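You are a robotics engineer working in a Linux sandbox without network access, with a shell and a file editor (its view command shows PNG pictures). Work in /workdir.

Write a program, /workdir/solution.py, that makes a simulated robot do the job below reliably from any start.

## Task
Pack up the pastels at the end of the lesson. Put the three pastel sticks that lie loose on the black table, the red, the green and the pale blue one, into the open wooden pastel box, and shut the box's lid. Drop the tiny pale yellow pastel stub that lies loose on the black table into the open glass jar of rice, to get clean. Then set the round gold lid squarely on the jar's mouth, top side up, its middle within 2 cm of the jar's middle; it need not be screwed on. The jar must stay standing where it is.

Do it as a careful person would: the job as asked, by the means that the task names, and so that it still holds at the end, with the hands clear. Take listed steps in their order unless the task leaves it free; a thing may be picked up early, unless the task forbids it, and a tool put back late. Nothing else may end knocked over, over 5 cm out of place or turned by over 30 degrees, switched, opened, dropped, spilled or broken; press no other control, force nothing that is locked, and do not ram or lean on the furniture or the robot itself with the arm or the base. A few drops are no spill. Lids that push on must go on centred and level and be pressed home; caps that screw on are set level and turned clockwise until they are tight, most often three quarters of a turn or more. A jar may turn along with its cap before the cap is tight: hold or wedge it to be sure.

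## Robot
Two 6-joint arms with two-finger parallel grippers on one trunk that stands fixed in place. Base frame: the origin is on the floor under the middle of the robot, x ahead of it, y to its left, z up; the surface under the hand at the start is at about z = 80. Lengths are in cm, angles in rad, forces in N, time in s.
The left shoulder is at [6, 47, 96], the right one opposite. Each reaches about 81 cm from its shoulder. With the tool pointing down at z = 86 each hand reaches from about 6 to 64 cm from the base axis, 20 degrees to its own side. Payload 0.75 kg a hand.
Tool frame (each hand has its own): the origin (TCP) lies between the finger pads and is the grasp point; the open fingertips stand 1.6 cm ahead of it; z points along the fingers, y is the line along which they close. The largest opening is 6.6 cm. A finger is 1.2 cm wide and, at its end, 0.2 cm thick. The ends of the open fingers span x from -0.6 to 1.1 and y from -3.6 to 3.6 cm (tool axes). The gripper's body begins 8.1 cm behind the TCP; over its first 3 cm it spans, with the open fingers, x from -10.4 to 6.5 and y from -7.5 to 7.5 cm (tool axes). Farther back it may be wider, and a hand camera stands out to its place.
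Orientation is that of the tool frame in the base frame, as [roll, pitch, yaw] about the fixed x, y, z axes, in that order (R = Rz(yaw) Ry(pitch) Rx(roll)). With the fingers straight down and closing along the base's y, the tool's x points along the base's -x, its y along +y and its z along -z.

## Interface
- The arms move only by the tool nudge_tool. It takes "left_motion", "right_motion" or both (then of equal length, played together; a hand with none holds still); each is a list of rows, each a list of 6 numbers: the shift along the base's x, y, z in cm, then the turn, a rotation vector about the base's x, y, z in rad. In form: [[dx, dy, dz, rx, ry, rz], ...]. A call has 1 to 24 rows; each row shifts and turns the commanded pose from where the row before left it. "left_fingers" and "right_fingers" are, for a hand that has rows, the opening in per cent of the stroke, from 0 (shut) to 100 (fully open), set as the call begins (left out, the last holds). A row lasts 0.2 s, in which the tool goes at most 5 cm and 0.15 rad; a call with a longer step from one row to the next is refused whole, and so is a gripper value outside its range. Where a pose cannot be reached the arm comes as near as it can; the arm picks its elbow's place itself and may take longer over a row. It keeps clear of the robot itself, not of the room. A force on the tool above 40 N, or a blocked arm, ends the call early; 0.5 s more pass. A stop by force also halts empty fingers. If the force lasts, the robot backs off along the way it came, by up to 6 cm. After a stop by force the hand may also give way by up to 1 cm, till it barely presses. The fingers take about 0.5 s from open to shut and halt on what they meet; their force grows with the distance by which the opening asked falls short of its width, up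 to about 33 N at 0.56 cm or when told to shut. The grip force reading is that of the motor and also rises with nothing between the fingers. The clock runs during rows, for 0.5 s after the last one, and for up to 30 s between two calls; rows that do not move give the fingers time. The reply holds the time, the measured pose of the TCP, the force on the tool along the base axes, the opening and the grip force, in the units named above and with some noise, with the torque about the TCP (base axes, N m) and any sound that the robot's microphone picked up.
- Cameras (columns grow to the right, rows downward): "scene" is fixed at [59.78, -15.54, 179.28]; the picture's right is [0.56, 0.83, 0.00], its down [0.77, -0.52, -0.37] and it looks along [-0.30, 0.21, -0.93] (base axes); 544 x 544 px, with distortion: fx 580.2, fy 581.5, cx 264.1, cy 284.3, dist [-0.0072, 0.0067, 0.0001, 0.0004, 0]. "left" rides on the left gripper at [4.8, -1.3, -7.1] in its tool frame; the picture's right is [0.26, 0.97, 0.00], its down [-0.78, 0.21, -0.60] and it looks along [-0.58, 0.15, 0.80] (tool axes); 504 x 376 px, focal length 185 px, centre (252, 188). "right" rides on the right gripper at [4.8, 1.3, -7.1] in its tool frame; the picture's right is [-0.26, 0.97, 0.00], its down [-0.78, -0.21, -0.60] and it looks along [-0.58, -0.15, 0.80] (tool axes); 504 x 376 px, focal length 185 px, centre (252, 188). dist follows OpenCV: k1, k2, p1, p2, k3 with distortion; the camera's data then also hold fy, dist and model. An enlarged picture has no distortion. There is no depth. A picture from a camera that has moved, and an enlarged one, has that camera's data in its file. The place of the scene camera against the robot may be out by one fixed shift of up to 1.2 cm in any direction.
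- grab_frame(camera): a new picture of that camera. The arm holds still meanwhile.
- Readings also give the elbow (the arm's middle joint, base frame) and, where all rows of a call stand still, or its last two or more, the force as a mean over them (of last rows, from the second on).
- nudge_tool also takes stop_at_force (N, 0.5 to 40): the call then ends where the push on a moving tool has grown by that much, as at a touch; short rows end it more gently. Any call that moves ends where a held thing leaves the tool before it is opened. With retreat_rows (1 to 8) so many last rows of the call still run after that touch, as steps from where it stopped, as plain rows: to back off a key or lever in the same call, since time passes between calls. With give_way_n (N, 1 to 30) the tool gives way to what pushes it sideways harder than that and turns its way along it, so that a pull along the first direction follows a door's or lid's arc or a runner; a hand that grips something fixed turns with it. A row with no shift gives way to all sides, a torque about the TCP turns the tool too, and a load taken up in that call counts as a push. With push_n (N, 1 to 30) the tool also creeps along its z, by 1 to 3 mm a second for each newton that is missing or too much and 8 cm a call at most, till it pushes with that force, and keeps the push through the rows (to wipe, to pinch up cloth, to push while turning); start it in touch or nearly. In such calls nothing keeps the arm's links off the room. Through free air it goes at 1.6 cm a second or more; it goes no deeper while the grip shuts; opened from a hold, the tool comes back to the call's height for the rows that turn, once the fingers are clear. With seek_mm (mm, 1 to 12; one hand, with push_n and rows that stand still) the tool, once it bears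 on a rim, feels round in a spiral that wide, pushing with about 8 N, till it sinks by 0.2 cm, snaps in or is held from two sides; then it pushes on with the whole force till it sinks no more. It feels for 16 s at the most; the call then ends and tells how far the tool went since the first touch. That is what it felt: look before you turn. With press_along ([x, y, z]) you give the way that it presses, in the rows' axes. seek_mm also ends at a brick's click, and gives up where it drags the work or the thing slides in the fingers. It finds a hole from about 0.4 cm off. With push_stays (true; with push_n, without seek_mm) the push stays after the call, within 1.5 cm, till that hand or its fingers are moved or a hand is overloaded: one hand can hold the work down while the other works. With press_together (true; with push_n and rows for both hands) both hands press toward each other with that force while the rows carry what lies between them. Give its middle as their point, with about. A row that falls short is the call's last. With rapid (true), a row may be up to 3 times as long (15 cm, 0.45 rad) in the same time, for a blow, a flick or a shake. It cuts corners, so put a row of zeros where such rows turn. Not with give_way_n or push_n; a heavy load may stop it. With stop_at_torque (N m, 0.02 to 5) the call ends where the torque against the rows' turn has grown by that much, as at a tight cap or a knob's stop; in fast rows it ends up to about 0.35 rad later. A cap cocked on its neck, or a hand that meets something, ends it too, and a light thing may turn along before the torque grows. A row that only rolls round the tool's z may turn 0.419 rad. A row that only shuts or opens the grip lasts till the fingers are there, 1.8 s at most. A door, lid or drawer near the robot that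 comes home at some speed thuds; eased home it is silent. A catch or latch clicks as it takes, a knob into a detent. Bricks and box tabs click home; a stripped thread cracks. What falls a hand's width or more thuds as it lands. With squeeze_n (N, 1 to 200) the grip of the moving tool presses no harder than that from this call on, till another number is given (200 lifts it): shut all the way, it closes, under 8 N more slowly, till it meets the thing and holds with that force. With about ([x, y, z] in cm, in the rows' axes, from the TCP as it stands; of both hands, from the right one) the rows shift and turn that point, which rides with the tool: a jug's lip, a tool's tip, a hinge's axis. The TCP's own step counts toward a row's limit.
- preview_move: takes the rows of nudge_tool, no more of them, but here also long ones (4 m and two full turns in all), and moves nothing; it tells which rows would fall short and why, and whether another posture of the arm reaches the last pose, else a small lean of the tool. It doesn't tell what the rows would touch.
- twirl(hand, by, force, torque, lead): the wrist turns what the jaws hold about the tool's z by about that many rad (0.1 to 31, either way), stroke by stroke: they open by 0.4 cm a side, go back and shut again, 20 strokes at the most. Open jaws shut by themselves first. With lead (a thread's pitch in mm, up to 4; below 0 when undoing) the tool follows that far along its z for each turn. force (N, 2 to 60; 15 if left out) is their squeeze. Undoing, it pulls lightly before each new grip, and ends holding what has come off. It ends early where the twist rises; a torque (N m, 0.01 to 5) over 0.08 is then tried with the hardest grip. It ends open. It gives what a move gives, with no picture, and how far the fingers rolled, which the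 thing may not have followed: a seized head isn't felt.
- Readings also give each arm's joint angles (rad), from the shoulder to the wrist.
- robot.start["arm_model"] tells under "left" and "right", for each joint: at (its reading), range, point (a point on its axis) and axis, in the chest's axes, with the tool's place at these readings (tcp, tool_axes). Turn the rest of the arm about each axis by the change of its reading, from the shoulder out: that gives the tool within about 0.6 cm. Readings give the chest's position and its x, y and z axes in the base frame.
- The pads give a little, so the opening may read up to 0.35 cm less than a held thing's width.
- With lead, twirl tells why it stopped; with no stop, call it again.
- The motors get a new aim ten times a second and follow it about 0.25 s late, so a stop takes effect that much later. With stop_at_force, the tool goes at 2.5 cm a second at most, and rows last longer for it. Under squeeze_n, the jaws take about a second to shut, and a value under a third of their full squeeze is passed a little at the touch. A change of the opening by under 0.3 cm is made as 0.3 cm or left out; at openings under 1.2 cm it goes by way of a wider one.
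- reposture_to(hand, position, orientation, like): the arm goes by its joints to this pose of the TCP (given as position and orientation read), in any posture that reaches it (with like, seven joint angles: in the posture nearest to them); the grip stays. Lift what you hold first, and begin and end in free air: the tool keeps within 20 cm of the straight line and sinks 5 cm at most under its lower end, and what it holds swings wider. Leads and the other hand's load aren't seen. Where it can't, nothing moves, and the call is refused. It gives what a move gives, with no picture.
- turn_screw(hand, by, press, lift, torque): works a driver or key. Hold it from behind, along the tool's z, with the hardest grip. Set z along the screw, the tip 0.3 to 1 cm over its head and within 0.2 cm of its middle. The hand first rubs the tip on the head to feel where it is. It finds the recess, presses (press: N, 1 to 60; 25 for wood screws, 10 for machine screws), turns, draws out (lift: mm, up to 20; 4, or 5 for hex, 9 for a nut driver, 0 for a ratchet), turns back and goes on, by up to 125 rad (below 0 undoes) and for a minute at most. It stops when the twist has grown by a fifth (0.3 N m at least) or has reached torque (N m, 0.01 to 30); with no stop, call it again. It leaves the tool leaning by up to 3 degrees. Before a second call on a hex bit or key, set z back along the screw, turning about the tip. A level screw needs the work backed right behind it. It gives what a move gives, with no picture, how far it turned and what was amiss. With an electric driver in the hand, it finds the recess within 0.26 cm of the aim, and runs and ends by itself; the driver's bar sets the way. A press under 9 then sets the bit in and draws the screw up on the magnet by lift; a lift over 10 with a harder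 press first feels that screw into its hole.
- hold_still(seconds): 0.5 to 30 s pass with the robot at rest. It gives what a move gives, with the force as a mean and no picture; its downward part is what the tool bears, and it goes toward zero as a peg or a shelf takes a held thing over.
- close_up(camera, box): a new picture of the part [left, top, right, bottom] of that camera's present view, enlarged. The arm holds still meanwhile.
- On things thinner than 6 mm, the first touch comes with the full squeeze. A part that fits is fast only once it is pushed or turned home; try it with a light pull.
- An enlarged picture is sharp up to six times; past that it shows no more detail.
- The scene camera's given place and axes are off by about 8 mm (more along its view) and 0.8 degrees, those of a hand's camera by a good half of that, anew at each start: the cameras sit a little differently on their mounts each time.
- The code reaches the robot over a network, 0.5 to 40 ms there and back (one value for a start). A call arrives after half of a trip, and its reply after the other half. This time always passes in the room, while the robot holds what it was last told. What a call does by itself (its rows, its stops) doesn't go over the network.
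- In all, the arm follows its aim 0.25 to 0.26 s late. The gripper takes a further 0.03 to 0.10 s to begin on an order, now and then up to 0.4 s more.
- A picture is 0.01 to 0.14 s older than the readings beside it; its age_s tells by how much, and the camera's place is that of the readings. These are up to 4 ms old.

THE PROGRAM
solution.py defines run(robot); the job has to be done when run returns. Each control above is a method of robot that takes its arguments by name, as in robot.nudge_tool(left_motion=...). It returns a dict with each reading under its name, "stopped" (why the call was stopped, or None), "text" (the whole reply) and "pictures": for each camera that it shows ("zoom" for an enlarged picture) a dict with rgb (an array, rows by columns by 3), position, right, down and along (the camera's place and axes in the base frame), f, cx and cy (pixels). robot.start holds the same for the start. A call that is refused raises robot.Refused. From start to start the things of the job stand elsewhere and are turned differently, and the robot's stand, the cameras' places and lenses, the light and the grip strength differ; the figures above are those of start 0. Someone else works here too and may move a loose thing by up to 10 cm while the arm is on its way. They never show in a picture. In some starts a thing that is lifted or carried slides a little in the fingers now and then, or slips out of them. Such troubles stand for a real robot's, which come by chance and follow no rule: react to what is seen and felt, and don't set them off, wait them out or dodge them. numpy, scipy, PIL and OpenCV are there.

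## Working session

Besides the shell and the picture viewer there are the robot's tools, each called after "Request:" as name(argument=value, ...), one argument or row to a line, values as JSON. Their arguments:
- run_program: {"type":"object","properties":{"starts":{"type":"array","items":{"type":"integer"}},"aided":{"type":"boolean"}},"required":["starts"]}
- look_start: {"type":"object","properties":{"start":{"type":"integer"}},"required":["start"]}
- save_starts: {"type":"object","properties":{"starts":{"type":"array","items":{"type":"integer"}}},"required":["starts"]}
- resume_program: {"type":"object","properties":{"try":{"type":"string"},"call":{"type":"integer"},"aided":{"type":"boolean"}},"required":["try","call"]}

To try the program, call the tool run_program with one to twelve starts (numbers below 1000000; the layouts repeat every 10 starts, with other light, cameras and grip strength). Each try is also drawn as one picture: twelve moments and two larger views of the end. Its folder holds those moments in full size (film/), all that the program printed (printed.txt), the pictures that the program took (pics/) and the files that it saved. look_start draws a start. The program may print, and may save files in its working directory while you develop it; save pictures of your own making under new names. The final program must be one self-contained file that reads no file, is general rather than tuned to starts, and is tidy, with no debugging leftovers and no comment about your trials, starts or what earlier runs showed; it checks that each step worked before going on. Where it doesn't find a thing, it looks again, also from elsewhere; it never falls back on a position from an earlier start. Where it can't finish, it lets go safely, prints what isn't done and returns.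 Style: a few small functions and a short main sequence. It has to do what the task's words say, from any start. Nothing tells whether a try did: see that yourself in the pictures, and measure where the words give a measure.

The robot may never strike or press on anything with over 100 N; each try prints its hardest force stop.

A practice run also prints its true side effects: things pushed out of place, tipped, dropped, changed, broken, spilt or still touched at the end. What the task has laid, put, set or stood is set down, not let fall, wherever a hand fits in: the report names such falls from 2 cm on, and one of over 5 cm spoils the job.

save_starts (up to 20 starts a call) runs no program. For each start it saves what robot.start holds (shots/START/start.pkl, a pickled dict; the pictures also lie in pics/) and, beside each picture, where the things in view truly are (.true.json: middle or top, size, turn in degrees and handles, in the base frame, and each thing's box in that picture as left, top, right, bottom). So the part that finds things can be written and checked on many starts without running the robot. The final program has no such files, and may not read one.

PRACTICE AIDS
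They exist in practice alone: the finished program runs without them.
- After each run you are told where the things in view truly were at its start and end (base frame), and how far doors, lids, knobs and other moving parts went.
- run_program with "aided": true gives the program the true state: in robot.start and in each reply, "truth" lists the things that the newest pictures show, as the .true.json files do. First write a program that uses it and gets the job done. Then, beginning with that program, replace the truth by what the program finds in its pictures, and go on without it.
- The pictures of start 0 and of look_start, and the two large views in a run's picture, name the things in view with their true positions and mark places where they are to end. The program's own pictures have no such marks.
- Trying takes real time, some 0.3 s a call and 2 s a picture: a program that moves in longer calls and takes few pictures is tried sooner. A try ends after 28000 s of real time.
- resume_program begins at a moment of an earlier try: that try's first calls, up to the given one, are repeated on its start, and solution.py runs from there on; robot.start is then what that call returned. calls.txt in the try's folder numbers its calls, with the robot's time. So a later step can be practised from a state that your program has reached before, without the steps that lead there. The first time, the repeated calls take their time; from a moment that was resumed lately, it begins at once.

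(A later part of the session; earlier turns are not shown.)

View /workdir/pics/m0.png

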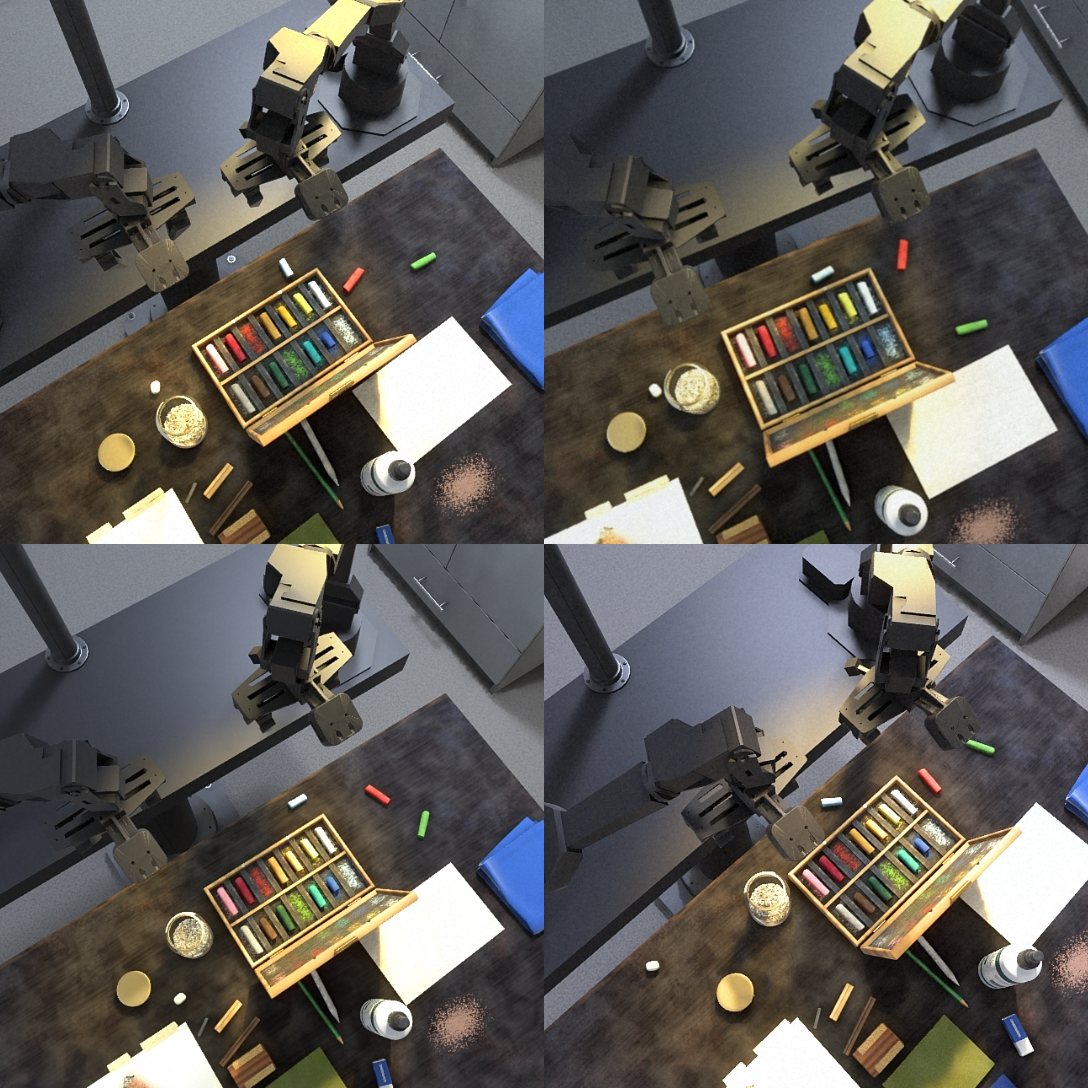

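View /workdir/pics/m1.png

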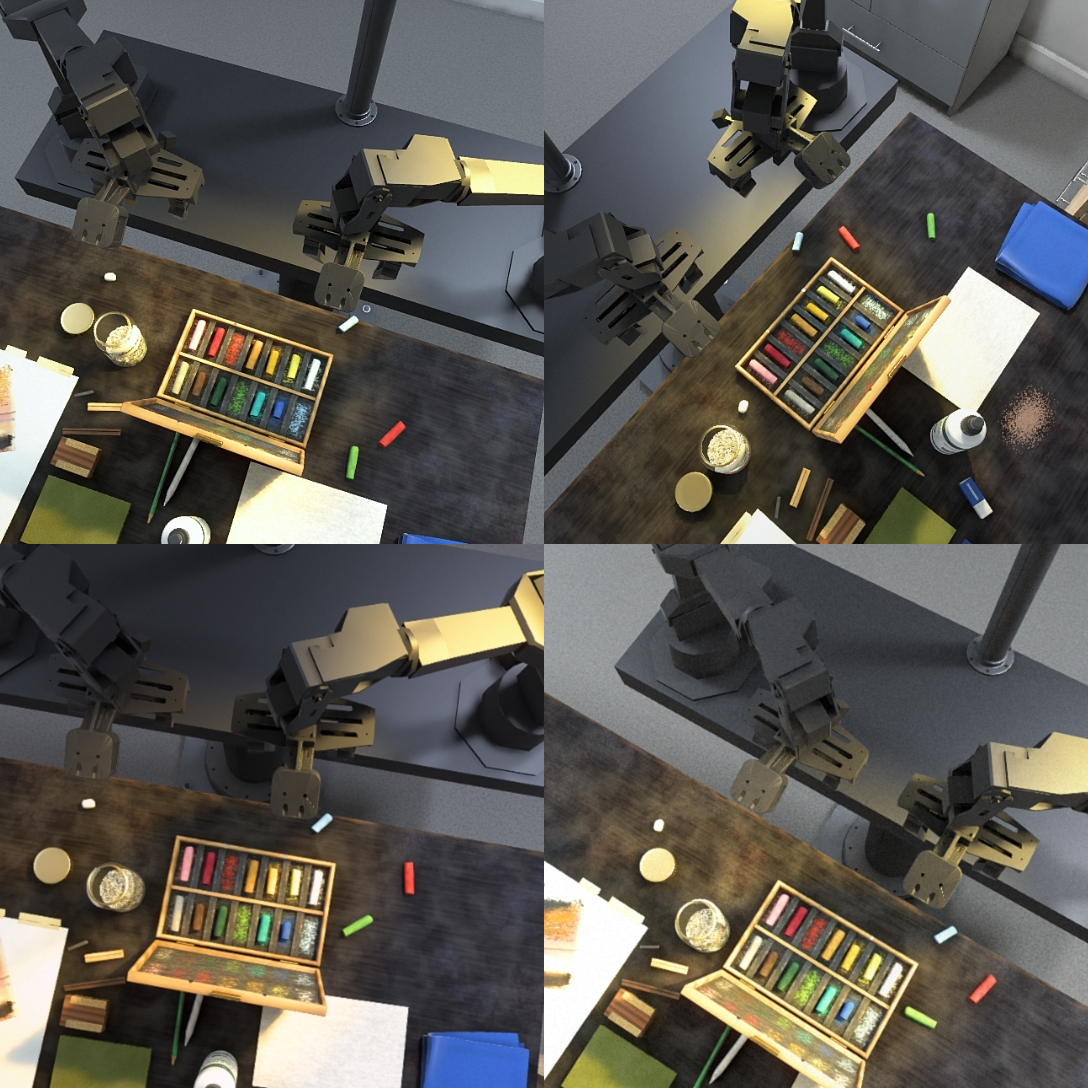

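View /workdir/pics/m2.png

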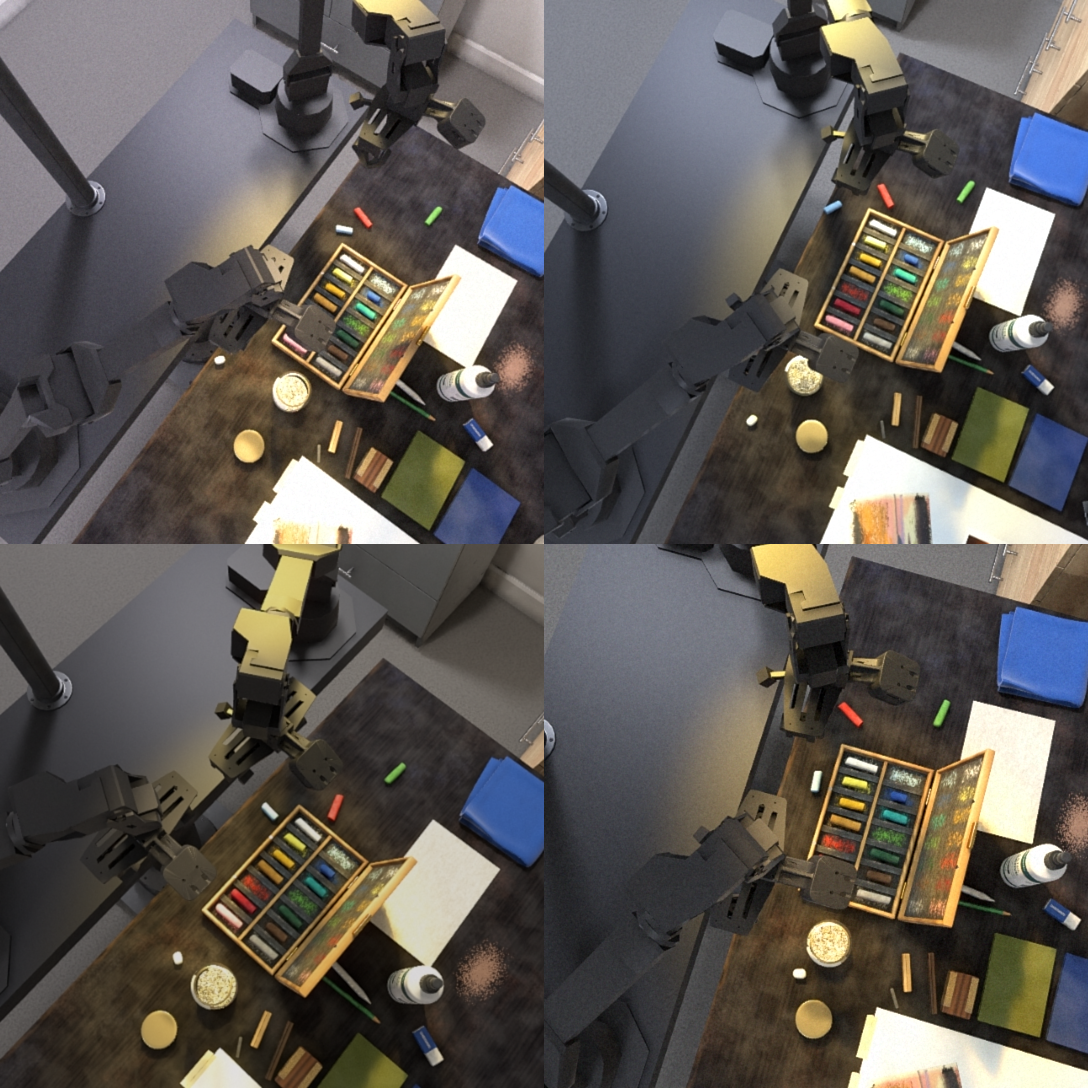

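```bash
cd /workdir; cat > solution.py <<'EOF'
import numpy as np, pickle
def run(robot):
    r=robot.close_up(camera="scene", box=[180,255,420,455]); print(r['text']); print({k:v for k,v in r['pictures']['zoom'].items() if k!='rgb'}, r['pictures']['zoom']['rgb'].shape)
    r=robot.close_up(camera="scene", box=[90,365,220,495])
    r=robot.close_up(camera="scene", box=[270,275,370,375])
    r=robot.nudge_tool(left_motion=[[1,0,-2,0,0,0]]*8, right_motion=[[1,-2,-2,0,0,0]]*8); print(r['text']); print(r.keys(), r['pictures'].keys())
    r=robot.grab_frame(camera="left"); print(r['text'])
    r=robot.grab_frame(camera="right")
    r=robot.close_up(camera="left", box=[150,80,400,270]); print({k:v for k,v in r['pictures']['zoom'].items() if k!='rgb'}, r['pictures']['zoom']['rgb'].shape)
    r=robot.nudge_tool(left_motion=[[0,0,0,0,0,0]]*4, right_motion=[[0,0,0,0,0,0]]*4,left_fingers=0,right_fingers=30); print(r['text'])
    r=robot.grab_frame(camera="left")
    r=robot.grab_frame(camera="right")
    r=robot.grab_frame(camera="scene")
    r=robot.preview_move(left_motion=[[30,0,-10,0,0,0]]); print(r)
    print(r.get('truth'))
EOF
```

```text
(no output)
```

Request:
run_program(
  starts=[0],
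  aided=true,
)

```text
start 0: the program ran to its end; ended at 4 s after 12 calls; force stops 0; side effects: none; picture: runs/002_start0/film.png
truly, at the start (base frame, cm): scarlet pastel middle [36.9, 20.1, 80.6], turned 109.0 degrees; wooden pastel box middle [40.0, 2.0, 81.1], turned -90.0 degrees; leaf green pastel middle [41.2, 33.3, 80.6], turned 87.0 degrees; sky blue pastel middle [28.1, 11.0, 80.7], turned 174.0 degrees; pastel box lid middle [51.9, 2.0, 90.5], turned to 104.0 degrees (shut 0.0, open 104.0); butter pastel stub middle [34.0, -20.4, 80.7], turned -31.0 degrees; rice jar middle [42.6, -19.3, 86.4], turned -21.0 degrees; jar lid middle [40.0, -31.0, 80.7], turned -90.0 degrees; lemon pastel middle [35.7, 9.4, 81.5], turned 3.0 degrees; gold pastel middle [36.3, 5.5, 81.4], turned 2.0 degrees; white pastel middle [36.0, 12.9, 81.5], turned -1.0 degrees; ochre pastel middle [36.0, 2.1, 81.5], turned -1.0 degrees; rose pastel middle [35.8, -8.9, 81.4], turned 1.0 degrees; crimson pastel middle [36.0, -5.2, 81.4], turned 0.0 degrees; cobalt pastel middle [43.8, 9.2, 81.4], turned 2.0 degrees; turquoise pastel middle [44.1, 5.6, 81.4], turned -2.0 degrees
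truly, at the end (base frame, cm): scarlet pastel middle [36.9, 20.1, 80.6], turned 109.0 degrees; wooden pastel box middle [40.0, 2.0, 81.1], turned -90.0 degrees; leaf green pastel middle [41.2, 33.3, 80.6], turned 87.0 degrees; sky blue pastel middle [28.1, 11.0, 80.7], turned 174.0 degrees; pastel box lid middle [51.9, 2.0, 90.5], turned to 104.0 degrees (shut 0.0, open 104.0); butter pastel stub middle [34.0, -20.4, 80.7], turned -31.0 degrees; rice jar middle [42.6, -19.3, 86.4], turned -21.0 degrees; jar lid middle [40.0, -31.0, 80.7], turned -90.0 degrees; lemon pastel middle [35.7, 9.4, 81.5], turned 3.0 degrees; gold pastel middle [36.3, 5.5, 81.4], turned 2.0 degrees; white pastel middle [36.0, 12.9, 81.5], turned -1.0 degrees; ochre pastel middle [36.0, 2.1, 81.5], turned -1.0 degrees; cobalt pastel middle [43.8, 9.2, 81.4], turned 2.0 degrees; turquoise pastel middle [44.1, 5.6, 81.4], turned -2.0 degrees; pine green pastel middle [44.2, -1.6, 81.4], turned -2.0 degrees; crimson pastel middle [36.0, -5.2, 81.4], turned 0.0 degrees
truly, parts that move: pastel box lid turns from 0 (shut) to 104 (open) degrees: 104 at the start, 104 to 104 on the way, 104 at the end
ine green pastel', 'centre': [44.2, -1.6, 81.4], 'size': [5.2, 1.4, 1.3], 'yaw': -2.0, 'tilt': 0, 'foot_top_z': [80.8, 82.1]}, {'name': 'crimson pastel', 'centre': [36.0, -5.2, 81.4], 'size': [5.5, 1.4, 1.3], 'yaw': 0.0, 'tilt': 0, 'foot_top_z': [80.8, 82.1]}], 'pictures': {}}
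[{'name': 'scarlet pastel', 'centre': [36.9, 20.1, 80.6], 'size': [5.4, 1.5, 1.3], 'yaw': 109.0, 'tilt': 0, 'foot_top_z': [80.0, 81.3]}, {'name': 'wooden pastel box', 'centre': [40.0, 2.0, 81.1], 'size': [27.0, 17.0, 2.2], 'yaw': -90.0, 'tilt': 0, 'foot_top_z': [80.0, 82.2]}, {'name': 'leaf green pastel', 'centre': [41.2, 33.3, 80.6], 'size': [5.4, 1.4, 1.3], 'yaw': 87.0, 'tilt': 1, 'foot_top_z': [80.0, 81.3]}, {'name': 'sky blue pastel', 'centre': [28.1, 11.0, 80.7], 'size': [3.8, 1.5, 1.3], 'yaw': 174.0, 'tilt': 0, 'foot_top_z': [80.0, 81.3]}, {'name': 'pastel box lid', 'centre': [51.9, 2.0, 90.5], 'handles': [[53.8, 2.0, 99.3]], 'moves': 'turns', 'axis': [0.0, 1.0, 0.0], 'pivot': [48.7, 2.0, 82.2], 'now': 104.0, 'shut_open': [0.0, 104.0]}, {'name': 'butter pastel stub', 'centre': [34.0, -20.4, 80.7], 'size': [2.1, 1.5, 1.4], 'yaw': -31.0, 'tilt': 1, 'foot_top_z': [80.0, 81.4]}, {'name': 'rice jar', 'centre': [42.6, -19.3, 86.4], 'size': [7.2, 7.2, 12.8], 'yaw': -21.0, 'tilt': 0, 'foot_top_z': [80.0, 92.8]}, {'name': 'jar lid', 'centre': [40.0, -31.0, 80.7], 'size': [6.1, 6.1, 1.5], 'yaw': -90.0, 'tilt': 0, 'foot_top_z': [80.0, 81.5]}, {'name': 'lemon pastel', 'centre': [35.7, 9.4, 81.5], 'size': [4.4, 1.4, 1.3], 'yaw': 3.0, 'tilt': 0, 'foot_top_z': [80.8, 82.1]}, {'name': 'gold pastel', 'centre': [36.3, 5.5, 81.4], 'size': [4.5, 1.4, 1.3], 'yaw': 2.0, 'tilt': 0, 'foot_top_z': [80.8, 82.1]}, {'name': 'white pastel', 'centre': [36.0, 12.9, 81.5], 'size': [5.8, 1.5, 1.3], 'yaw': -1.0, 'tilt': 0, 'foot_top_z': [80.8, 82.1]}, {'name': 'ochre pastel', 'centre': [36.0, 2.1, 81.5], 'size': [5.4, 1.5, 1.3], 'yaw': -1.0, 'tilt': 0, 'foot_top_z': [80.8, 82.1]}, {'name': 'cobalt pastel', 'centre': [43.8, 9.2, 81.4], 'size': [2.9, 1.4, 1.3], 'yaw': 2.0, 'tilt': 0, 'foot_top_z': [80.8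, 82.1]}, {'name': 'turquoise pastel', 'centre': [44.1, 5.6, 81.4], 'size': [4.3, 1.4, 1.3], 'yaw': -2.0, 'tilt': 0, 'foot_top_z': [80.8, 82.1]}, {'name': 'pine green pastel', 'centre': [44.2, -1.6, 81.4], 'size': [5.2, 1.4, 1.3], 'yaw': -2.0, 'tilt': 0, 'foot_top_z': [80.8, 82.1]}, {'name': 'crimson pastel', 'centre': [36.0, -5.2, 81.4], 'size': [5.5, 1.4, 1.3], 'yaw': 0.0, 'tilt': 0, 'foot_top_z': [80.8, 82.1]}]
```

```bash
cd /workdir; ls -R runs/002_start0; cut -c1-400 runs/002_start0/printed.txt | head -90; cat runs/002_start0/calls.txt | cut -c1-200
```

```text
runs/002_start0:
calls.txt
film
film.png
pics
printed.txt
solution.py

runs/002_start0/film:
00_0s.png
01_0s.png
02_0s.png
03_4s.png
04_4s.png
05_4s.png
06_4s.png
07_4s.png
08_4s.png
09_4s.png
10_4s.png
11_4s.png

runs/002_start0/pics:
000_left.json
000_left.png
000_right.json
000_right.png
000_scene.json
000_scene.png
001_zoom.json
001_zoom.png
002_zoom.json
002_zoom.png
003_zoom.json
003_zoom.png
005_left.json
005_left.png
006_right.json
006_right.png
007_zoom.json
007_zoom.png
009_left.json
009_left.png
010_right.json
010_right.png
011_scene.json
011_scene.png
2.27 times; it has an f, cx and cy of its own
{'position': array([ 59.78, -15.54, 179.28]), 'right': array([0.5613, 0.8276, 0.    ]), 'down': array([ 0.7693, -0.5218, -0.3685]), 'along': array([-0.305 ,  0.2069, -0.9296]), 'f': 1314.2, 'cx': 190.6, 'cy': 112.0, 'age_s': 0.073} (544, 544, 3)
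time: 2.2
left_position: [35.56, 8.19, 96.24]
left_orientation: [-3.141, 0.0, 3.14]
left_wrist_force: [0.4, -1.5, 5.5]
left_moment: [0.23, 0.21, 0.01]
left_grip_width: 6.59
left_finger_force: 0.0
left_joint angles: [0.92, 0.475, 0.0, 1.22, 0.0, 1.445, 0.918]
left_elbow: [17.52, 31.89, 120.0]
right_position: [34.33, -27.81, 95.35]
right_orientation: [-3.128, -0.021, -3.14]
right_wrist_force: [12.1, 8.5, 2.4]
right_moment: [-0.27, 0.32, -0.05]
right_grip_width: 6.59
right_finger_force: 0.0
right_joint angles: [0.595, 0.023, 0.0, 1.906, 0.0, 1.239, 0.592]
right_elbow: [11.5, -43.29, 125.9]
left joints allow a turn about the tool's z of: [3.84, -2.094]
right joints allow a turn about the tool's z of: [2.443, -3.491]
chest position: [0.0, 0.01, 95.99]
chest axes: [[1.0, 0.0, 0.0], [0.0, 1.0, 0.0], [0.0, 0.0, 1.0]]
dict_keys(['stopped', 'text', 'time', 'left_position', 'left_orientation', 'left_wrist_force', 'left_moment', 'left_grip_width', 'left_finger_force', 'left_joint angles', 'left_elbow', 'right_position', 'right_orientation', 'right_wrist_force', 'right_moment', 'right_grip_width', 'right_finger_force', 'right_joint angles', 'right_elbow', "left joints allow a turn about the tool's z of", "right joi
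taken
{'position': array([ 30.66,   6.79, 103.24]), 'right': array([-2.542e-01,  9.672e-01, -4.000e-04]), 'down': array([0.7749, 0.204 , 0.5982]), 'along': array([ 0.5786,  0.1517, -0.8014]), 'f': 365.3, 'cx': 206.5, 'cy': 213.7, 'age_s': 0.066} (376, 504, 3)
time: 3.9
left_position: [35.64, 8.17, 96.05]
left_orientation: [-3.142, 0.003, 3.14]
left_wrist_force: [1.5, -2.8, 5.7]
left_mean force: [1.42, -2.34, 5.83]
left_moment: [0.21, 0.24, -0.02]
left_grip_width: 0.0
left_finger_force: 23.7
left_joint angles: [0.92, 0.476, 0.0, 1.223, -0.002, 1.44, 0.918]
left_elbow: [17.6, 31.79, 119.89]
right_position: [34.31, -27.93, 95.12]
right_orientation: [-3.131, -0.023, -3.14]
right_wrist_force: [9.7, 8.1, -0.6]
right_mean force: [12.19, 9.24, 1.45]
right_moment: [-0.25, 0.2, 0.03]
right_grip_width: 2.02
right_finger_force: 0.0
right_joint angles: [0.59, 0.023, 0.0, 1.915, 0.003, 1.229, 0.586]
right_elbow: [11.5, -43.29, 125.9]
left joints allow a turn about the tool's z of: [3.84, -2.094]
right joints allow a turn about the tool's z of: [2.443, -3.491]
chest position: [0.0, 0.01, 95.99]
chest axes: [[1.0, 0.0, 0.0], [0.0, 1.0, 0.0], [0.0, 0.0, 1.0]]
{'stopped': None, 'text': 'left hand would fall short: row 1 (row 1: the arm is stretched; short by 16.4 cm and 0.0 rad; no clear posture reaches the last pose from here)', 'left hand would fall short': 'row 1 (row 1: the arm is stretched; short by 16.4 cm and 0.0 rad; no clear posture reaches the last pose from here)', 'truth': [{'name': 'scarlet pastel', 'centre': [36.9, 20.1, 80.6], 'size': [5.
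[{'name': 'scarlet pastel', 'centre': [36.9, 20.1, 80.6], 'size': [5.4, 1.5, 1.3], 'yaw': 109.0, 'tilt': 0, 'foot_top_z': [80.0, 81.3]}, {'name': 'wooden pastel box', 'centre': [40.0, 2.0, 81.1], 'size': [27.0, 17.0, 2.2], 'yaw': -90.0, 'tilt': 0, 'foot_top_z': [80.0, 82.2]}, {'name': 'leaf green pastel', 'centre': [41.2, 33.3, 80.6], 'size': [5.4, 1.4, 1.3], 'yaw': 87.0, 'tilt': 1, 'foot_top_z': 
1 0.0 s close_up
2 0.0 s close_up
3 0.0 s close_up
4 2.2 s nudge_tool
5 2.2 s grab_frame
6 2.2 s grab_frame
7 2.2 s close_up
8 3.9 s nudge_tool
9 3.9 s grab_frame
10 3.9 s grab_frame
11 3.9 s grab_frame
12 3.9 s preview_move
```

```bash
cd /workdir; cat > mont.py <<'EOF'
import sys
from PIL import Image
def mont(files,out,cols=2,scale=1.0):
    ims=[Image.open(f).convert('RGB') if isinstance(f,str) else Image.fromarray(f) for f in files]
    if scale!=1: ims=[i.resize((int(i.width*scale),int(i.height*scale)),Image.LANCZOS) for i in ims]
    w=max(i.width for i in ims);h=max(i.height for i in ims)
    rows=(len(ims)+cols-1)//cols
    W=Image.new('RGB',(w*cols,h*rows))
    for k,i in enumerate(ims): W.paste(i,((k%cols)*w,(k//cols)*h))
    W.save(out)
if __name__=='__main__':
    mont(sys.argv[4:],sys.argv[1],int(sys.argv[2]),float(sys.argv[3]))
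EOF
P=runs/002_start0/pics; python3 mont.py pics/a.png 2 1 $P/001_zoom.png $P/002_zoom.png $P/003_zoom.png $P/011_scene.png; python3 mont.py pics/b.png 2 1.3 $P/005_left.png $P/006_right.png $P/009_left.png $P/010_right.png; cat $P/007_zoom.json
```

```text
{"position": [30.66, 6.79, 103.24], "right": [-0.2542, 0.9672, -0.0004], "down": [0.7749, 0.204, 0.5982], "along": [0.5786, 0.1517, -0.8014], "f": 365.3, "cx": 206.5, "cy": 213.7, "age_s": 0.066}
```

View /workdir/pics/a.png

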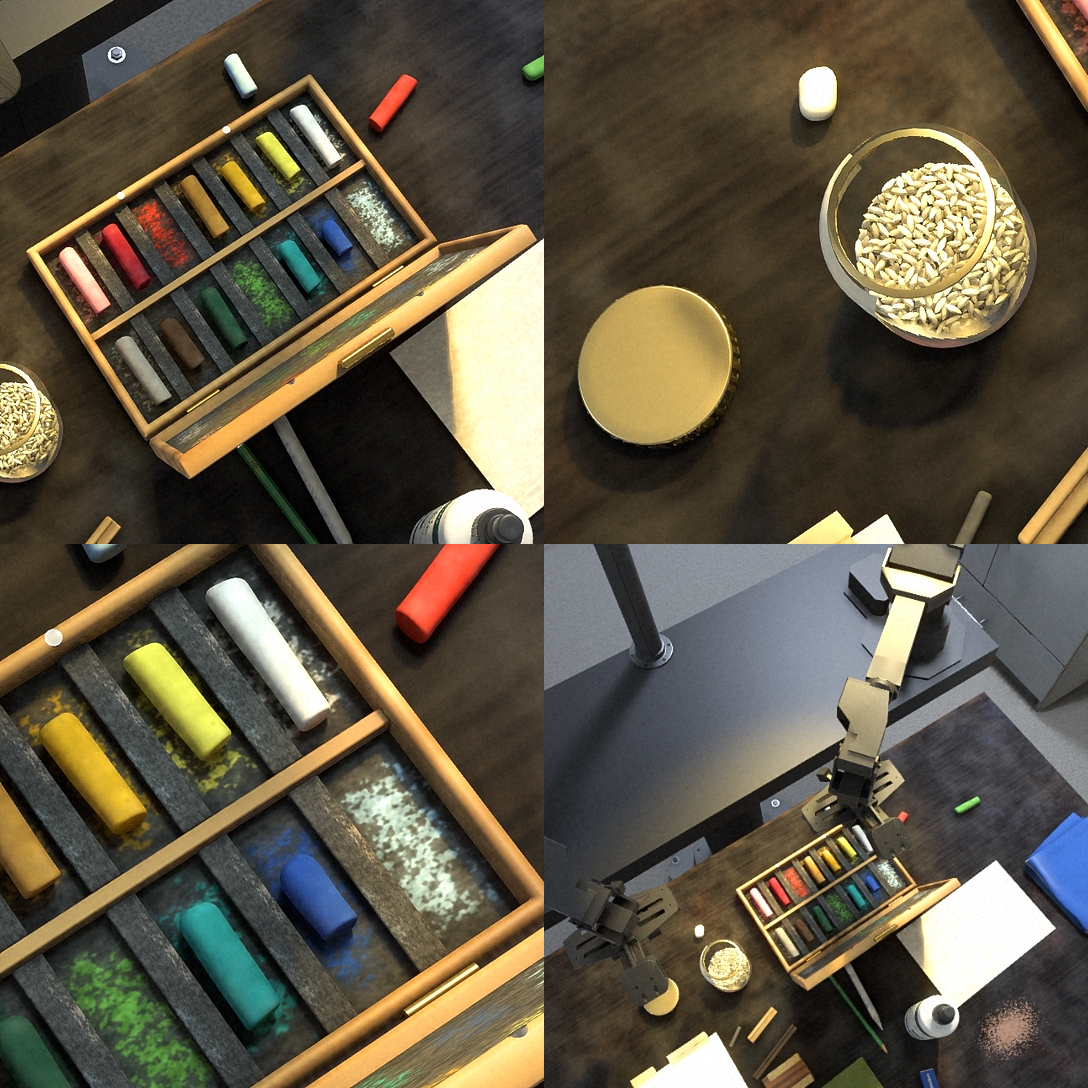

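View /workdir/pics/b.png

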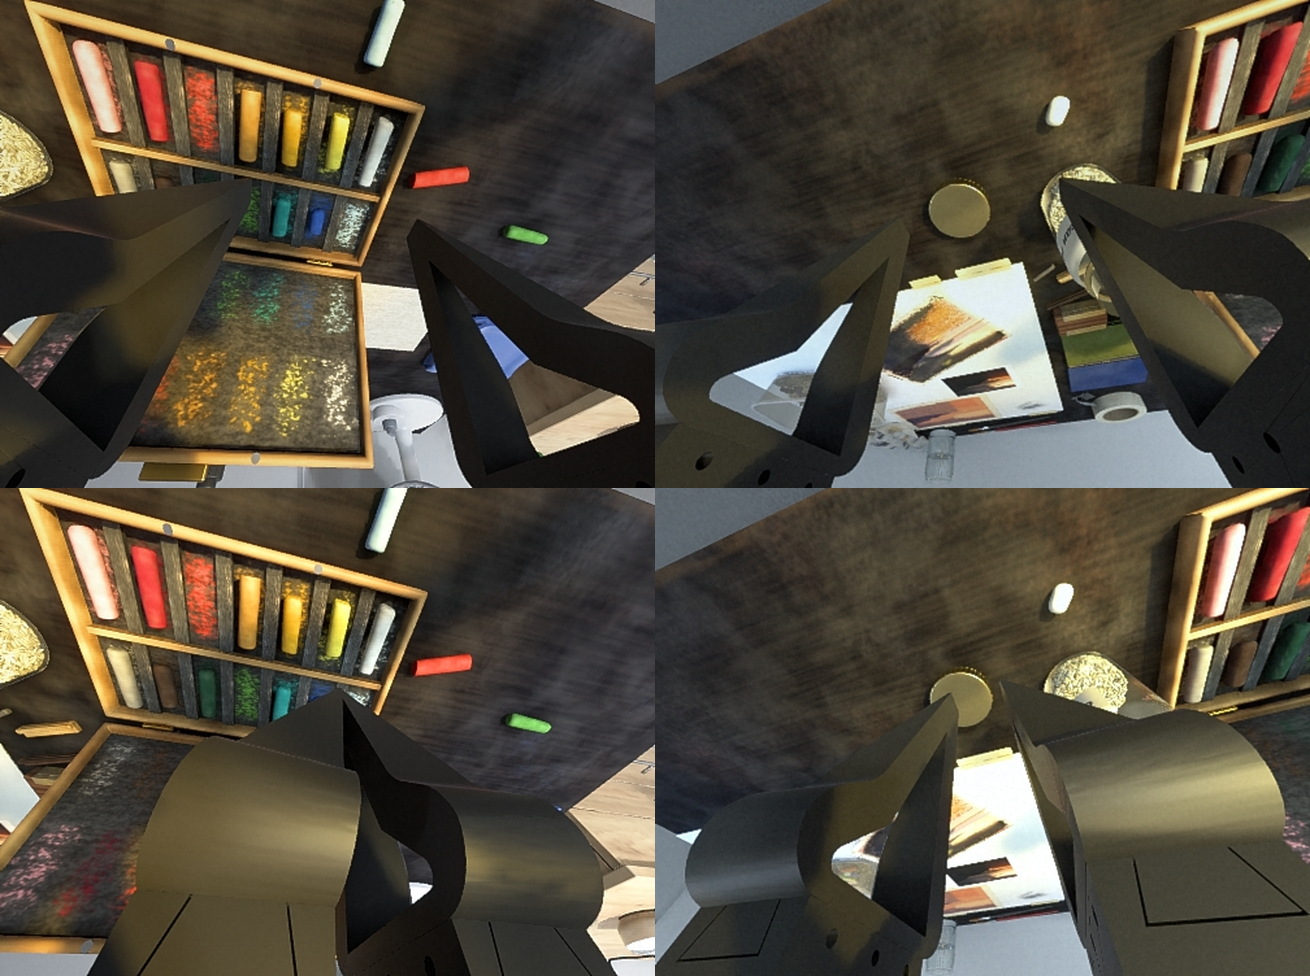

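View /workdir/runs/002_start0/film.png

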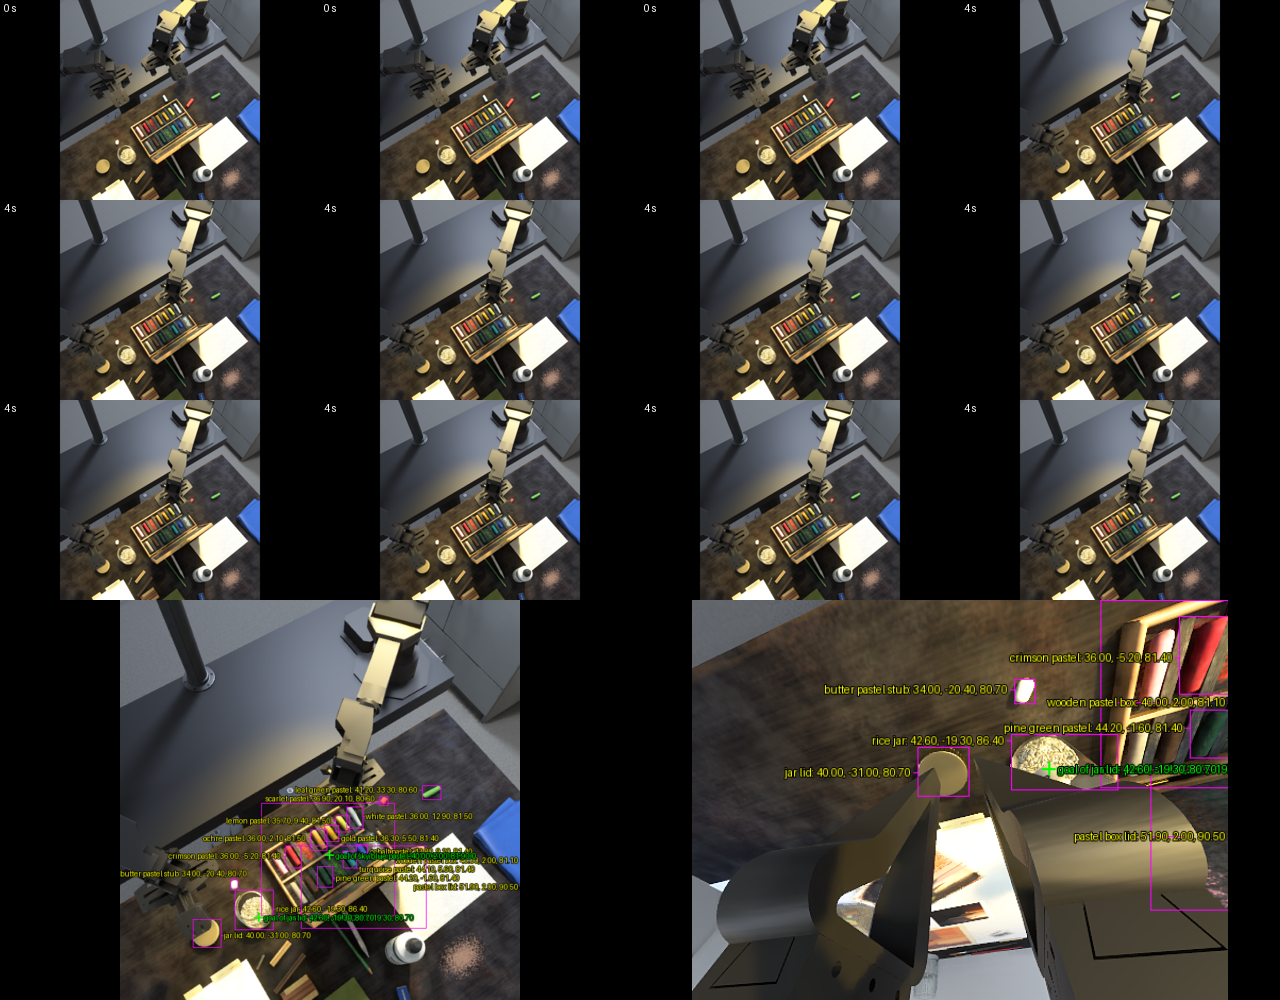

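```bash
cd /workdir; python3 -c "
import cv2,scipy,numpy; print(cv2.__version__,scipy.__version__,numpy.__version__)
import pickle
for s in range(20):
    d=pickle.load(open(f'shots/{s}/start.pkl','rb'))
    p=d['pictures']; print(s,p['scene']['position'],p['scene']['f'],p['scene']['rgb'].shape,p['scene'].get('dist'),p['left']['f'],p['left']['cx'],p['left'].get('dist'),p['right']['f'], d['left_orientation'])
"; python3 -c "import matplotlib" ; python3 -c "import mujoco"
```

```text
4.12.0 1.16.1 2.3.5
0 [ 59.78 -15.54 179.28] 580.2 (544, 544, 3) [-0.0072  0.0067  0.0001  0.0004  0.    ] 184.6 252.0 None 184.6 [3.131, -0.005, 3.14]
1 [ 53.42  -5.15 181.48] 624.2 (544, 544, 3) [-0.0072  0.0067  0.0001  0.0004  0.    ] 184.6 252.0 None 184.6 [3.131, -0.005, -3.141]
2 [ 58.67  -2.43 180.9 ] 537.4 (544, 544, 3) [-0.0072  0.0067  0.0001  0.0004  0.    ] 184.6 252.0 None 184.6 [3.133, -0.007, 3.14]
3 [ 53.32 -15.83 183.74] 605.7 (544, 544, 3) [-0.0072  0.0067  0.0001  0.0004  0.    ] 184.6 252.0 None 184.6 [3.133, -0.007, 3.14]
4 [ 60.03   8.63 178.23] 559.1 (544, 544, 3) [-0.0072  0.0067  0.0001  0.0004  0.    ] 184.6 252.0 None 184.6 [3.131, -0.009, 3.14]
5 [ 56.45 -14.6  179.35] 561.8 (544, 544, 3) [-0.0072  0.0067  0.0001  0.0004  0.    ] 184.6 252.0 None 184.6 [3.133, -0.003, -3.141]
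6 [ 50.6    8.39 182.07] 597.6 (544, 544, 3) [-0.0072  0.0067  0.0001  0.0004  0.    ] 184.6 252.0 None 184.6 [3.129, -0.005, 3.14]
7 [ 54.25   8.14 181.31] 599.7 (544, 544, 3) [-0.0072  0.0067  0.0001  0.0004  0.    ] 184.6 252.0 None 184.6 [3.129, -0.007, 3.14]
8 [ 41.4  -17.12 181.82] 480.2 (544, 544, 3) [-0.0072  0.0067  0.0001  0.0004  0.    ] 184.6 252.0 None 184.6 [3.136, -0.007, -3.142]
9 [ 34.13 -13.98 185.28] 514.9 (544, 544, 3) [-0.0072  0.0067  0.0001  0.0004  0.    ] 184.6 252.0 None 184.6 [3.133, -0.007, 3.14]
10 [ 49.51 -17.23 181.91] 563.9 (544, 544, 3) [-0.0072  0.0067  0.0001  0.0004  0.    ] 184.6 252.0 None 184.6 [3.131, -0.005, 3.14]
11 [ 34.06 -17.23 183.37] 592.5 (544, 544, 3) [-0.0072  0.0067  0.0001  0.0004  0.    ] 184.6 252.0 None 184.6 [3.133, -0.009, 3.14]
12 [ 53.94   0.22 218.13] 749.2 (544, 544, 3) [-0.0072  0.0067  0.0001  0.0004  0.    ] 184.6 252.0 None 184.6 [3.131, -0.007, 3.14]
13 [ 40.33  13.48 188.85] 570.2 (544, 544, 3) [-0.0072  0.0067  0.0001  0.0004  0.    ] 184.6 252.0 None 184.6 [3.137, -0.009, 3.14]
14 [ 22.37 -22.4  218.73] 749.2 (544, 544, 3) [-0.0072  0.0067  0.0001  0.0004  0.    ] 184.6 252.0 None 184.6 [3.131, -0.009, 3.14]
15 [ 45.41 -30.07 214.61] 749.2 (544, 544, 3) [-0.0072  0.0067  0.0001  0.0004  0.    ] 184.6 252.0 None 184.6 [3.135, -0.002, 3.141]
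16 [ 34.19  -8.05 183.33] 545.1 (544, 544, 3) [-0.0072  0.0067  0.0001  0.0004  0.    ] 184.6 252.0 None 184.6 [3.129, -0.007, 3.14]
17 [ 48.01   7.52 182.72] 612.5 (544, 544, 3) [-0.0072  0.0067  0.0001  0.0004  0.    ] 184.6 252.0 None 184.6 [3.129, -0.007, -3.142]
18 [ 14.42 -18.36 181.56] 616.0 (544, 544, 3) [-0.0072  0.0067  0.0001  0.0004  0.    ] 184.6 252.0 None 184.6 [3.136, -0.005, 3.14]
19 [ 34.01 -15.66 184.88] 525.5 (544, 544, 3) [-0.0072  0.0067  0.0001  0.0004  0.    ] 184.6 252.0 None 184.6 [3.131, -0.007, 3.142]Traceback (most recent call last):
  File "<string>", line 1, in <module>
    import matplotlib
ModuleNotFoundError: No module named 'matplotlib'
```

```bash
cd /workdir; mkdir -p dev; cat > dev/base.py <<'EOF'
import numpy as np, pickle, cv2
from scipy.spatial.transform import Rotation as Rot
np.set_printoptions(precision=2,suppress=True,linewidth=150)
DOWN=np.diag([-1.,1,-1])
def ori(yaw=0,pitch=0,roll=0):
    return Rot.from_euler('z',yaw,degrees=True).as_matrix()@Rot.from_euler('y',-pitch,degrees=True).as_matrix()@Rot.from_euler('x',roll,degrees=True).as_matrix()@DOWN
class H:
    def __init__(s,robot):
        s.robot=robot; s.r=robot.start; s.log=[]
    def pose(s,h):
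        return np.array(s.r[h+'_position']),Rot.from_euler('xyz',s.r[h+'_orientation']).as_matrix()
    def nudge(s,h,d,w=(0,0,0),step=2.5,wstep=0.12,pad=0,**kw):
        n=int(max(1,np.ceil(np.linalg.norm(d)/step),np.ceil(np.linalg.norm(w)/wstep)))
        row=list(np.r_[d,w]/n)
        while n>0:
            k=min(n,24-pad); n-=k
            s.r=s.robot.nudge_tool(**{h+'_motion':[row]*k+[[0]*6]*pad},**kw)
            if s.r['stopped']: print('STOP',s.r['stopped']); break
        return s.r
    def go(s,h,p,R,it=1,verbose=False,**kw):
        for i in range(it):
            p0,R0=s.pose(h)
            s.nudge(h,np.array(p)-p0,Rot.from_matrix(R@R0.T).as_rotvec(),**kw)
            p0,R0=s.pose(h)
            if verbose: print(h,'err',p0-p,np.degrees(Rot.from_matrix(R0@R.T).as_rotvec()),'F',s.r[h+'_wrist_force'],'t',s.r['time'])
    def fingers(s,h,v,**kw):
        s.r=s.robot.nudge_tool(**{h+'_motion':[[0]*6]*3,h+'_fingers':v},**kw)
    def pic(s,cam,box=None,tag=''):
        r=s.robot.close_up(camera=cam,box=box) if box else s.robot.grab_frame(camera=cam)
        p=r['pictures']['zoom' if box else cam]
        s.log.append(dict(cam=cam,box=box,tag=tag,pic=p,r={k:v for k,v in s.r.items() if k not in('pictures','text')}))
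        return p
    def save(s,name='log.pkl'): pickle.dump(s.log,open(name,'wb'))
EOF
cat > dev/p1.py <<'EOF'
def run(robot):
    h=H(robot)
    h.go('left',[24,42,110],ori(),verbose=True); h.go('right',[24,-42,110],ori(),verbose=True)
    h.pic('scene',tag='full')
    for x in range(40,500,150):
        for y in (150,300,450):
            h.pic('scene',[x,y-60,x+150,y+90],tag='tile')
    for p,R in [([36,25,92],ori()),([36,25,86],ori()),([36,25,84],ori()),([34,2,92],ori(0,15)),([34,2,88],ori(0,15)),([34,2,98],ori(90,0)),([34,2,98],ori(180,0)),([40,2,92],ori(180,-15)),([42,2,87],ori(180,-15)),([38,25,92],ori(180,-15)),([38,25,86],ori(180,-15))]:
        print(p)
        h.go('left',p,R,it=4,verbose=True); print(h.r['left_joint angles'])
        h.pic('left',tag='left')
    h.go('left',[30,10,100],ori(90,0)); h.go('left',[30,10,100],ori(0,0))
    for v in (100,60,30,0):
        h.fingers('left',v); h.pic('left',tag='fing'); h.pic('left',[150,110,350,260],tag='fingz')
    h.fingers('left',100)
    h.go('left',[24,42,110],ori())
    for p,R in [([32,-34,92],ori()),([36,-33,86],ori()),([36,-33,84],ori()),([36,-33,90],ori(-60,0)),([38,-20,104],ori()),([40,-19,98],ori())]:
        print(p)
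        h.go('right',p,R,it=4,verbose=True); print(h.r['right_joint angles'])
        h.pic('right',tag='right')
    h.save()
EOF
cat dev/base.py dev/p1.py > solution.py
```

```text
(no output)
```

Request:
run_program(
  starts=[0],
)

```text
start 0: the program crashed; ended at 7 s after 13 calls; force stops 0; side effects: none; picture: runs/003_start0/film.png
truly, at the start (base frame, cm): scarlet pastel middle [36.9, 20.1, 80.6], turned 109.0 degrees; wooden pastel box middle [40.0, 2.0, 81.1], turned -90.0 degrees; leaf green pastel middle [41.2, 33.3, 80.6], turned 87.0 degrees; sky blue pastel middle [28.1, 11.0, 80.7], turned 174.0 degrees; pastel box lid middle [51.9, 2.0, 90.5], turned to 104.0 degrees (shut 0.0, open 104.0); butter pastel stub middle [34.0, -20.4, 80.7], turned -31.0 degrees; rice jar middle [42.6, -19.3, 86.4], turned -21.0 degrees; jar lid middle [40.0, -31.0, 80.7], turned -90.0 degrees; lemon pastel middle [35.7, 9.4, 81.5], turned 3.0 degrees; gold pastel middle [36.3, 5.5, 81.4], turned 2.0 degrees; white pastel middle [36.0, 12.9, 81.5], turned -1.0 degrees; ochre pastel middle [36.0, 2.1, 81.5], turned -1.0 degrees; rose pastel middle [35.8, -8.9, 81.4], turned 1.0 degrees; crimson pastel middle [36.0, -5.2, 81.4], turned 0.0 degrees; cobalt pastel middle [43.8, 9.2, 81.4], turned 2.0 degrees; turquoise pastel middle [44.1, 5.6, 81.4], turned -2.0 degrees
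truly, at the end (base frame, cm): scarlet pastel middle [36.9, 20.1, 80.6], turned 109.0 degrees; wooden pastel box middle [40.0, 2.0, 81.1], turned -90.0 degrees; leaf green pastel middle [41.2, 33.3, 80.6], turned 87.0 degrees; sky blue pastel middle [28.1, 11.0, 80.7], turned 174.0 degrees; pastel box lid middle [51.9, 2.0, 90.5], turned to 104.0 degrees (shut 0.0, open 104.0); butter pastel stub middle [34.0, -20.4, 80.7], turned -31.0 degrees; rice jar middle [42.6, -19.3, 86.4], turned -21.0 degrees; jar lid middle [40.0, -31.0, 80.7], turned -90.0 degrees; cream pastel middle [53.8, -47.4, 80.7], turned -52.0 degrees; white pastel middle [36.0, 12.9, 81.5], turned -1.0 degrees; graphite stick middle [52.1, -24.1, 80.3], turned 122.0 degrees
truly, parts that move: pastel box lid turns from 0 (shut) to 104 (open) degrees: 104 at the start, 104 to 104 on the way, 104 at the end
left err [0.16 0.07 0.7 ] [-0.43  0.23 -0.03] F [9.6, -3.0, 6.5] t 3.4
right err [0.27 0.05 0.46] [ 0.61  0.11 -0.09] F [10.4, 3.9, 7.1] t 6.5
Traceback (most recent call last):
  File "solution.py", line 40, in run
    h.pic('scene',[x,y-60,x+150,y+90],tag='tile')
    ~~~~~^^^^^^^^^^^^^^^^^^^^^^^^^^^^^^^^^^^^^^^^
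  File "solution.py", line 29, in pic
    r=s.robot.close_up(camera=cam,box=box) if box else s.robot.grab_frame(camera=cam)
      ~~~~~~~~~~~~~~~~^^^^^^^^^^^^^^^^^^^^
Refused: 640 is not a number from 0 to 544
```

```bash
cd /workdir; python3 - <<'EOF'
s=open('dev/p1.py').read()
s=s.replace("""    for x in range(40,500,150):
        for y in (150,300,450):
            h.pic('scene',[x,y-60,x+150,y+90],tag='tile')""","""    for x in (0,136,272,408):
        for y in (136,272,408):
            h.pic('scene',[x,y,x+136,y+136],tag='tile')""")
open('dev/p1.py','w').write(s)
EOF
cat dev/base.py dev/p1.py > solution.py
```

```text
(no output)
```

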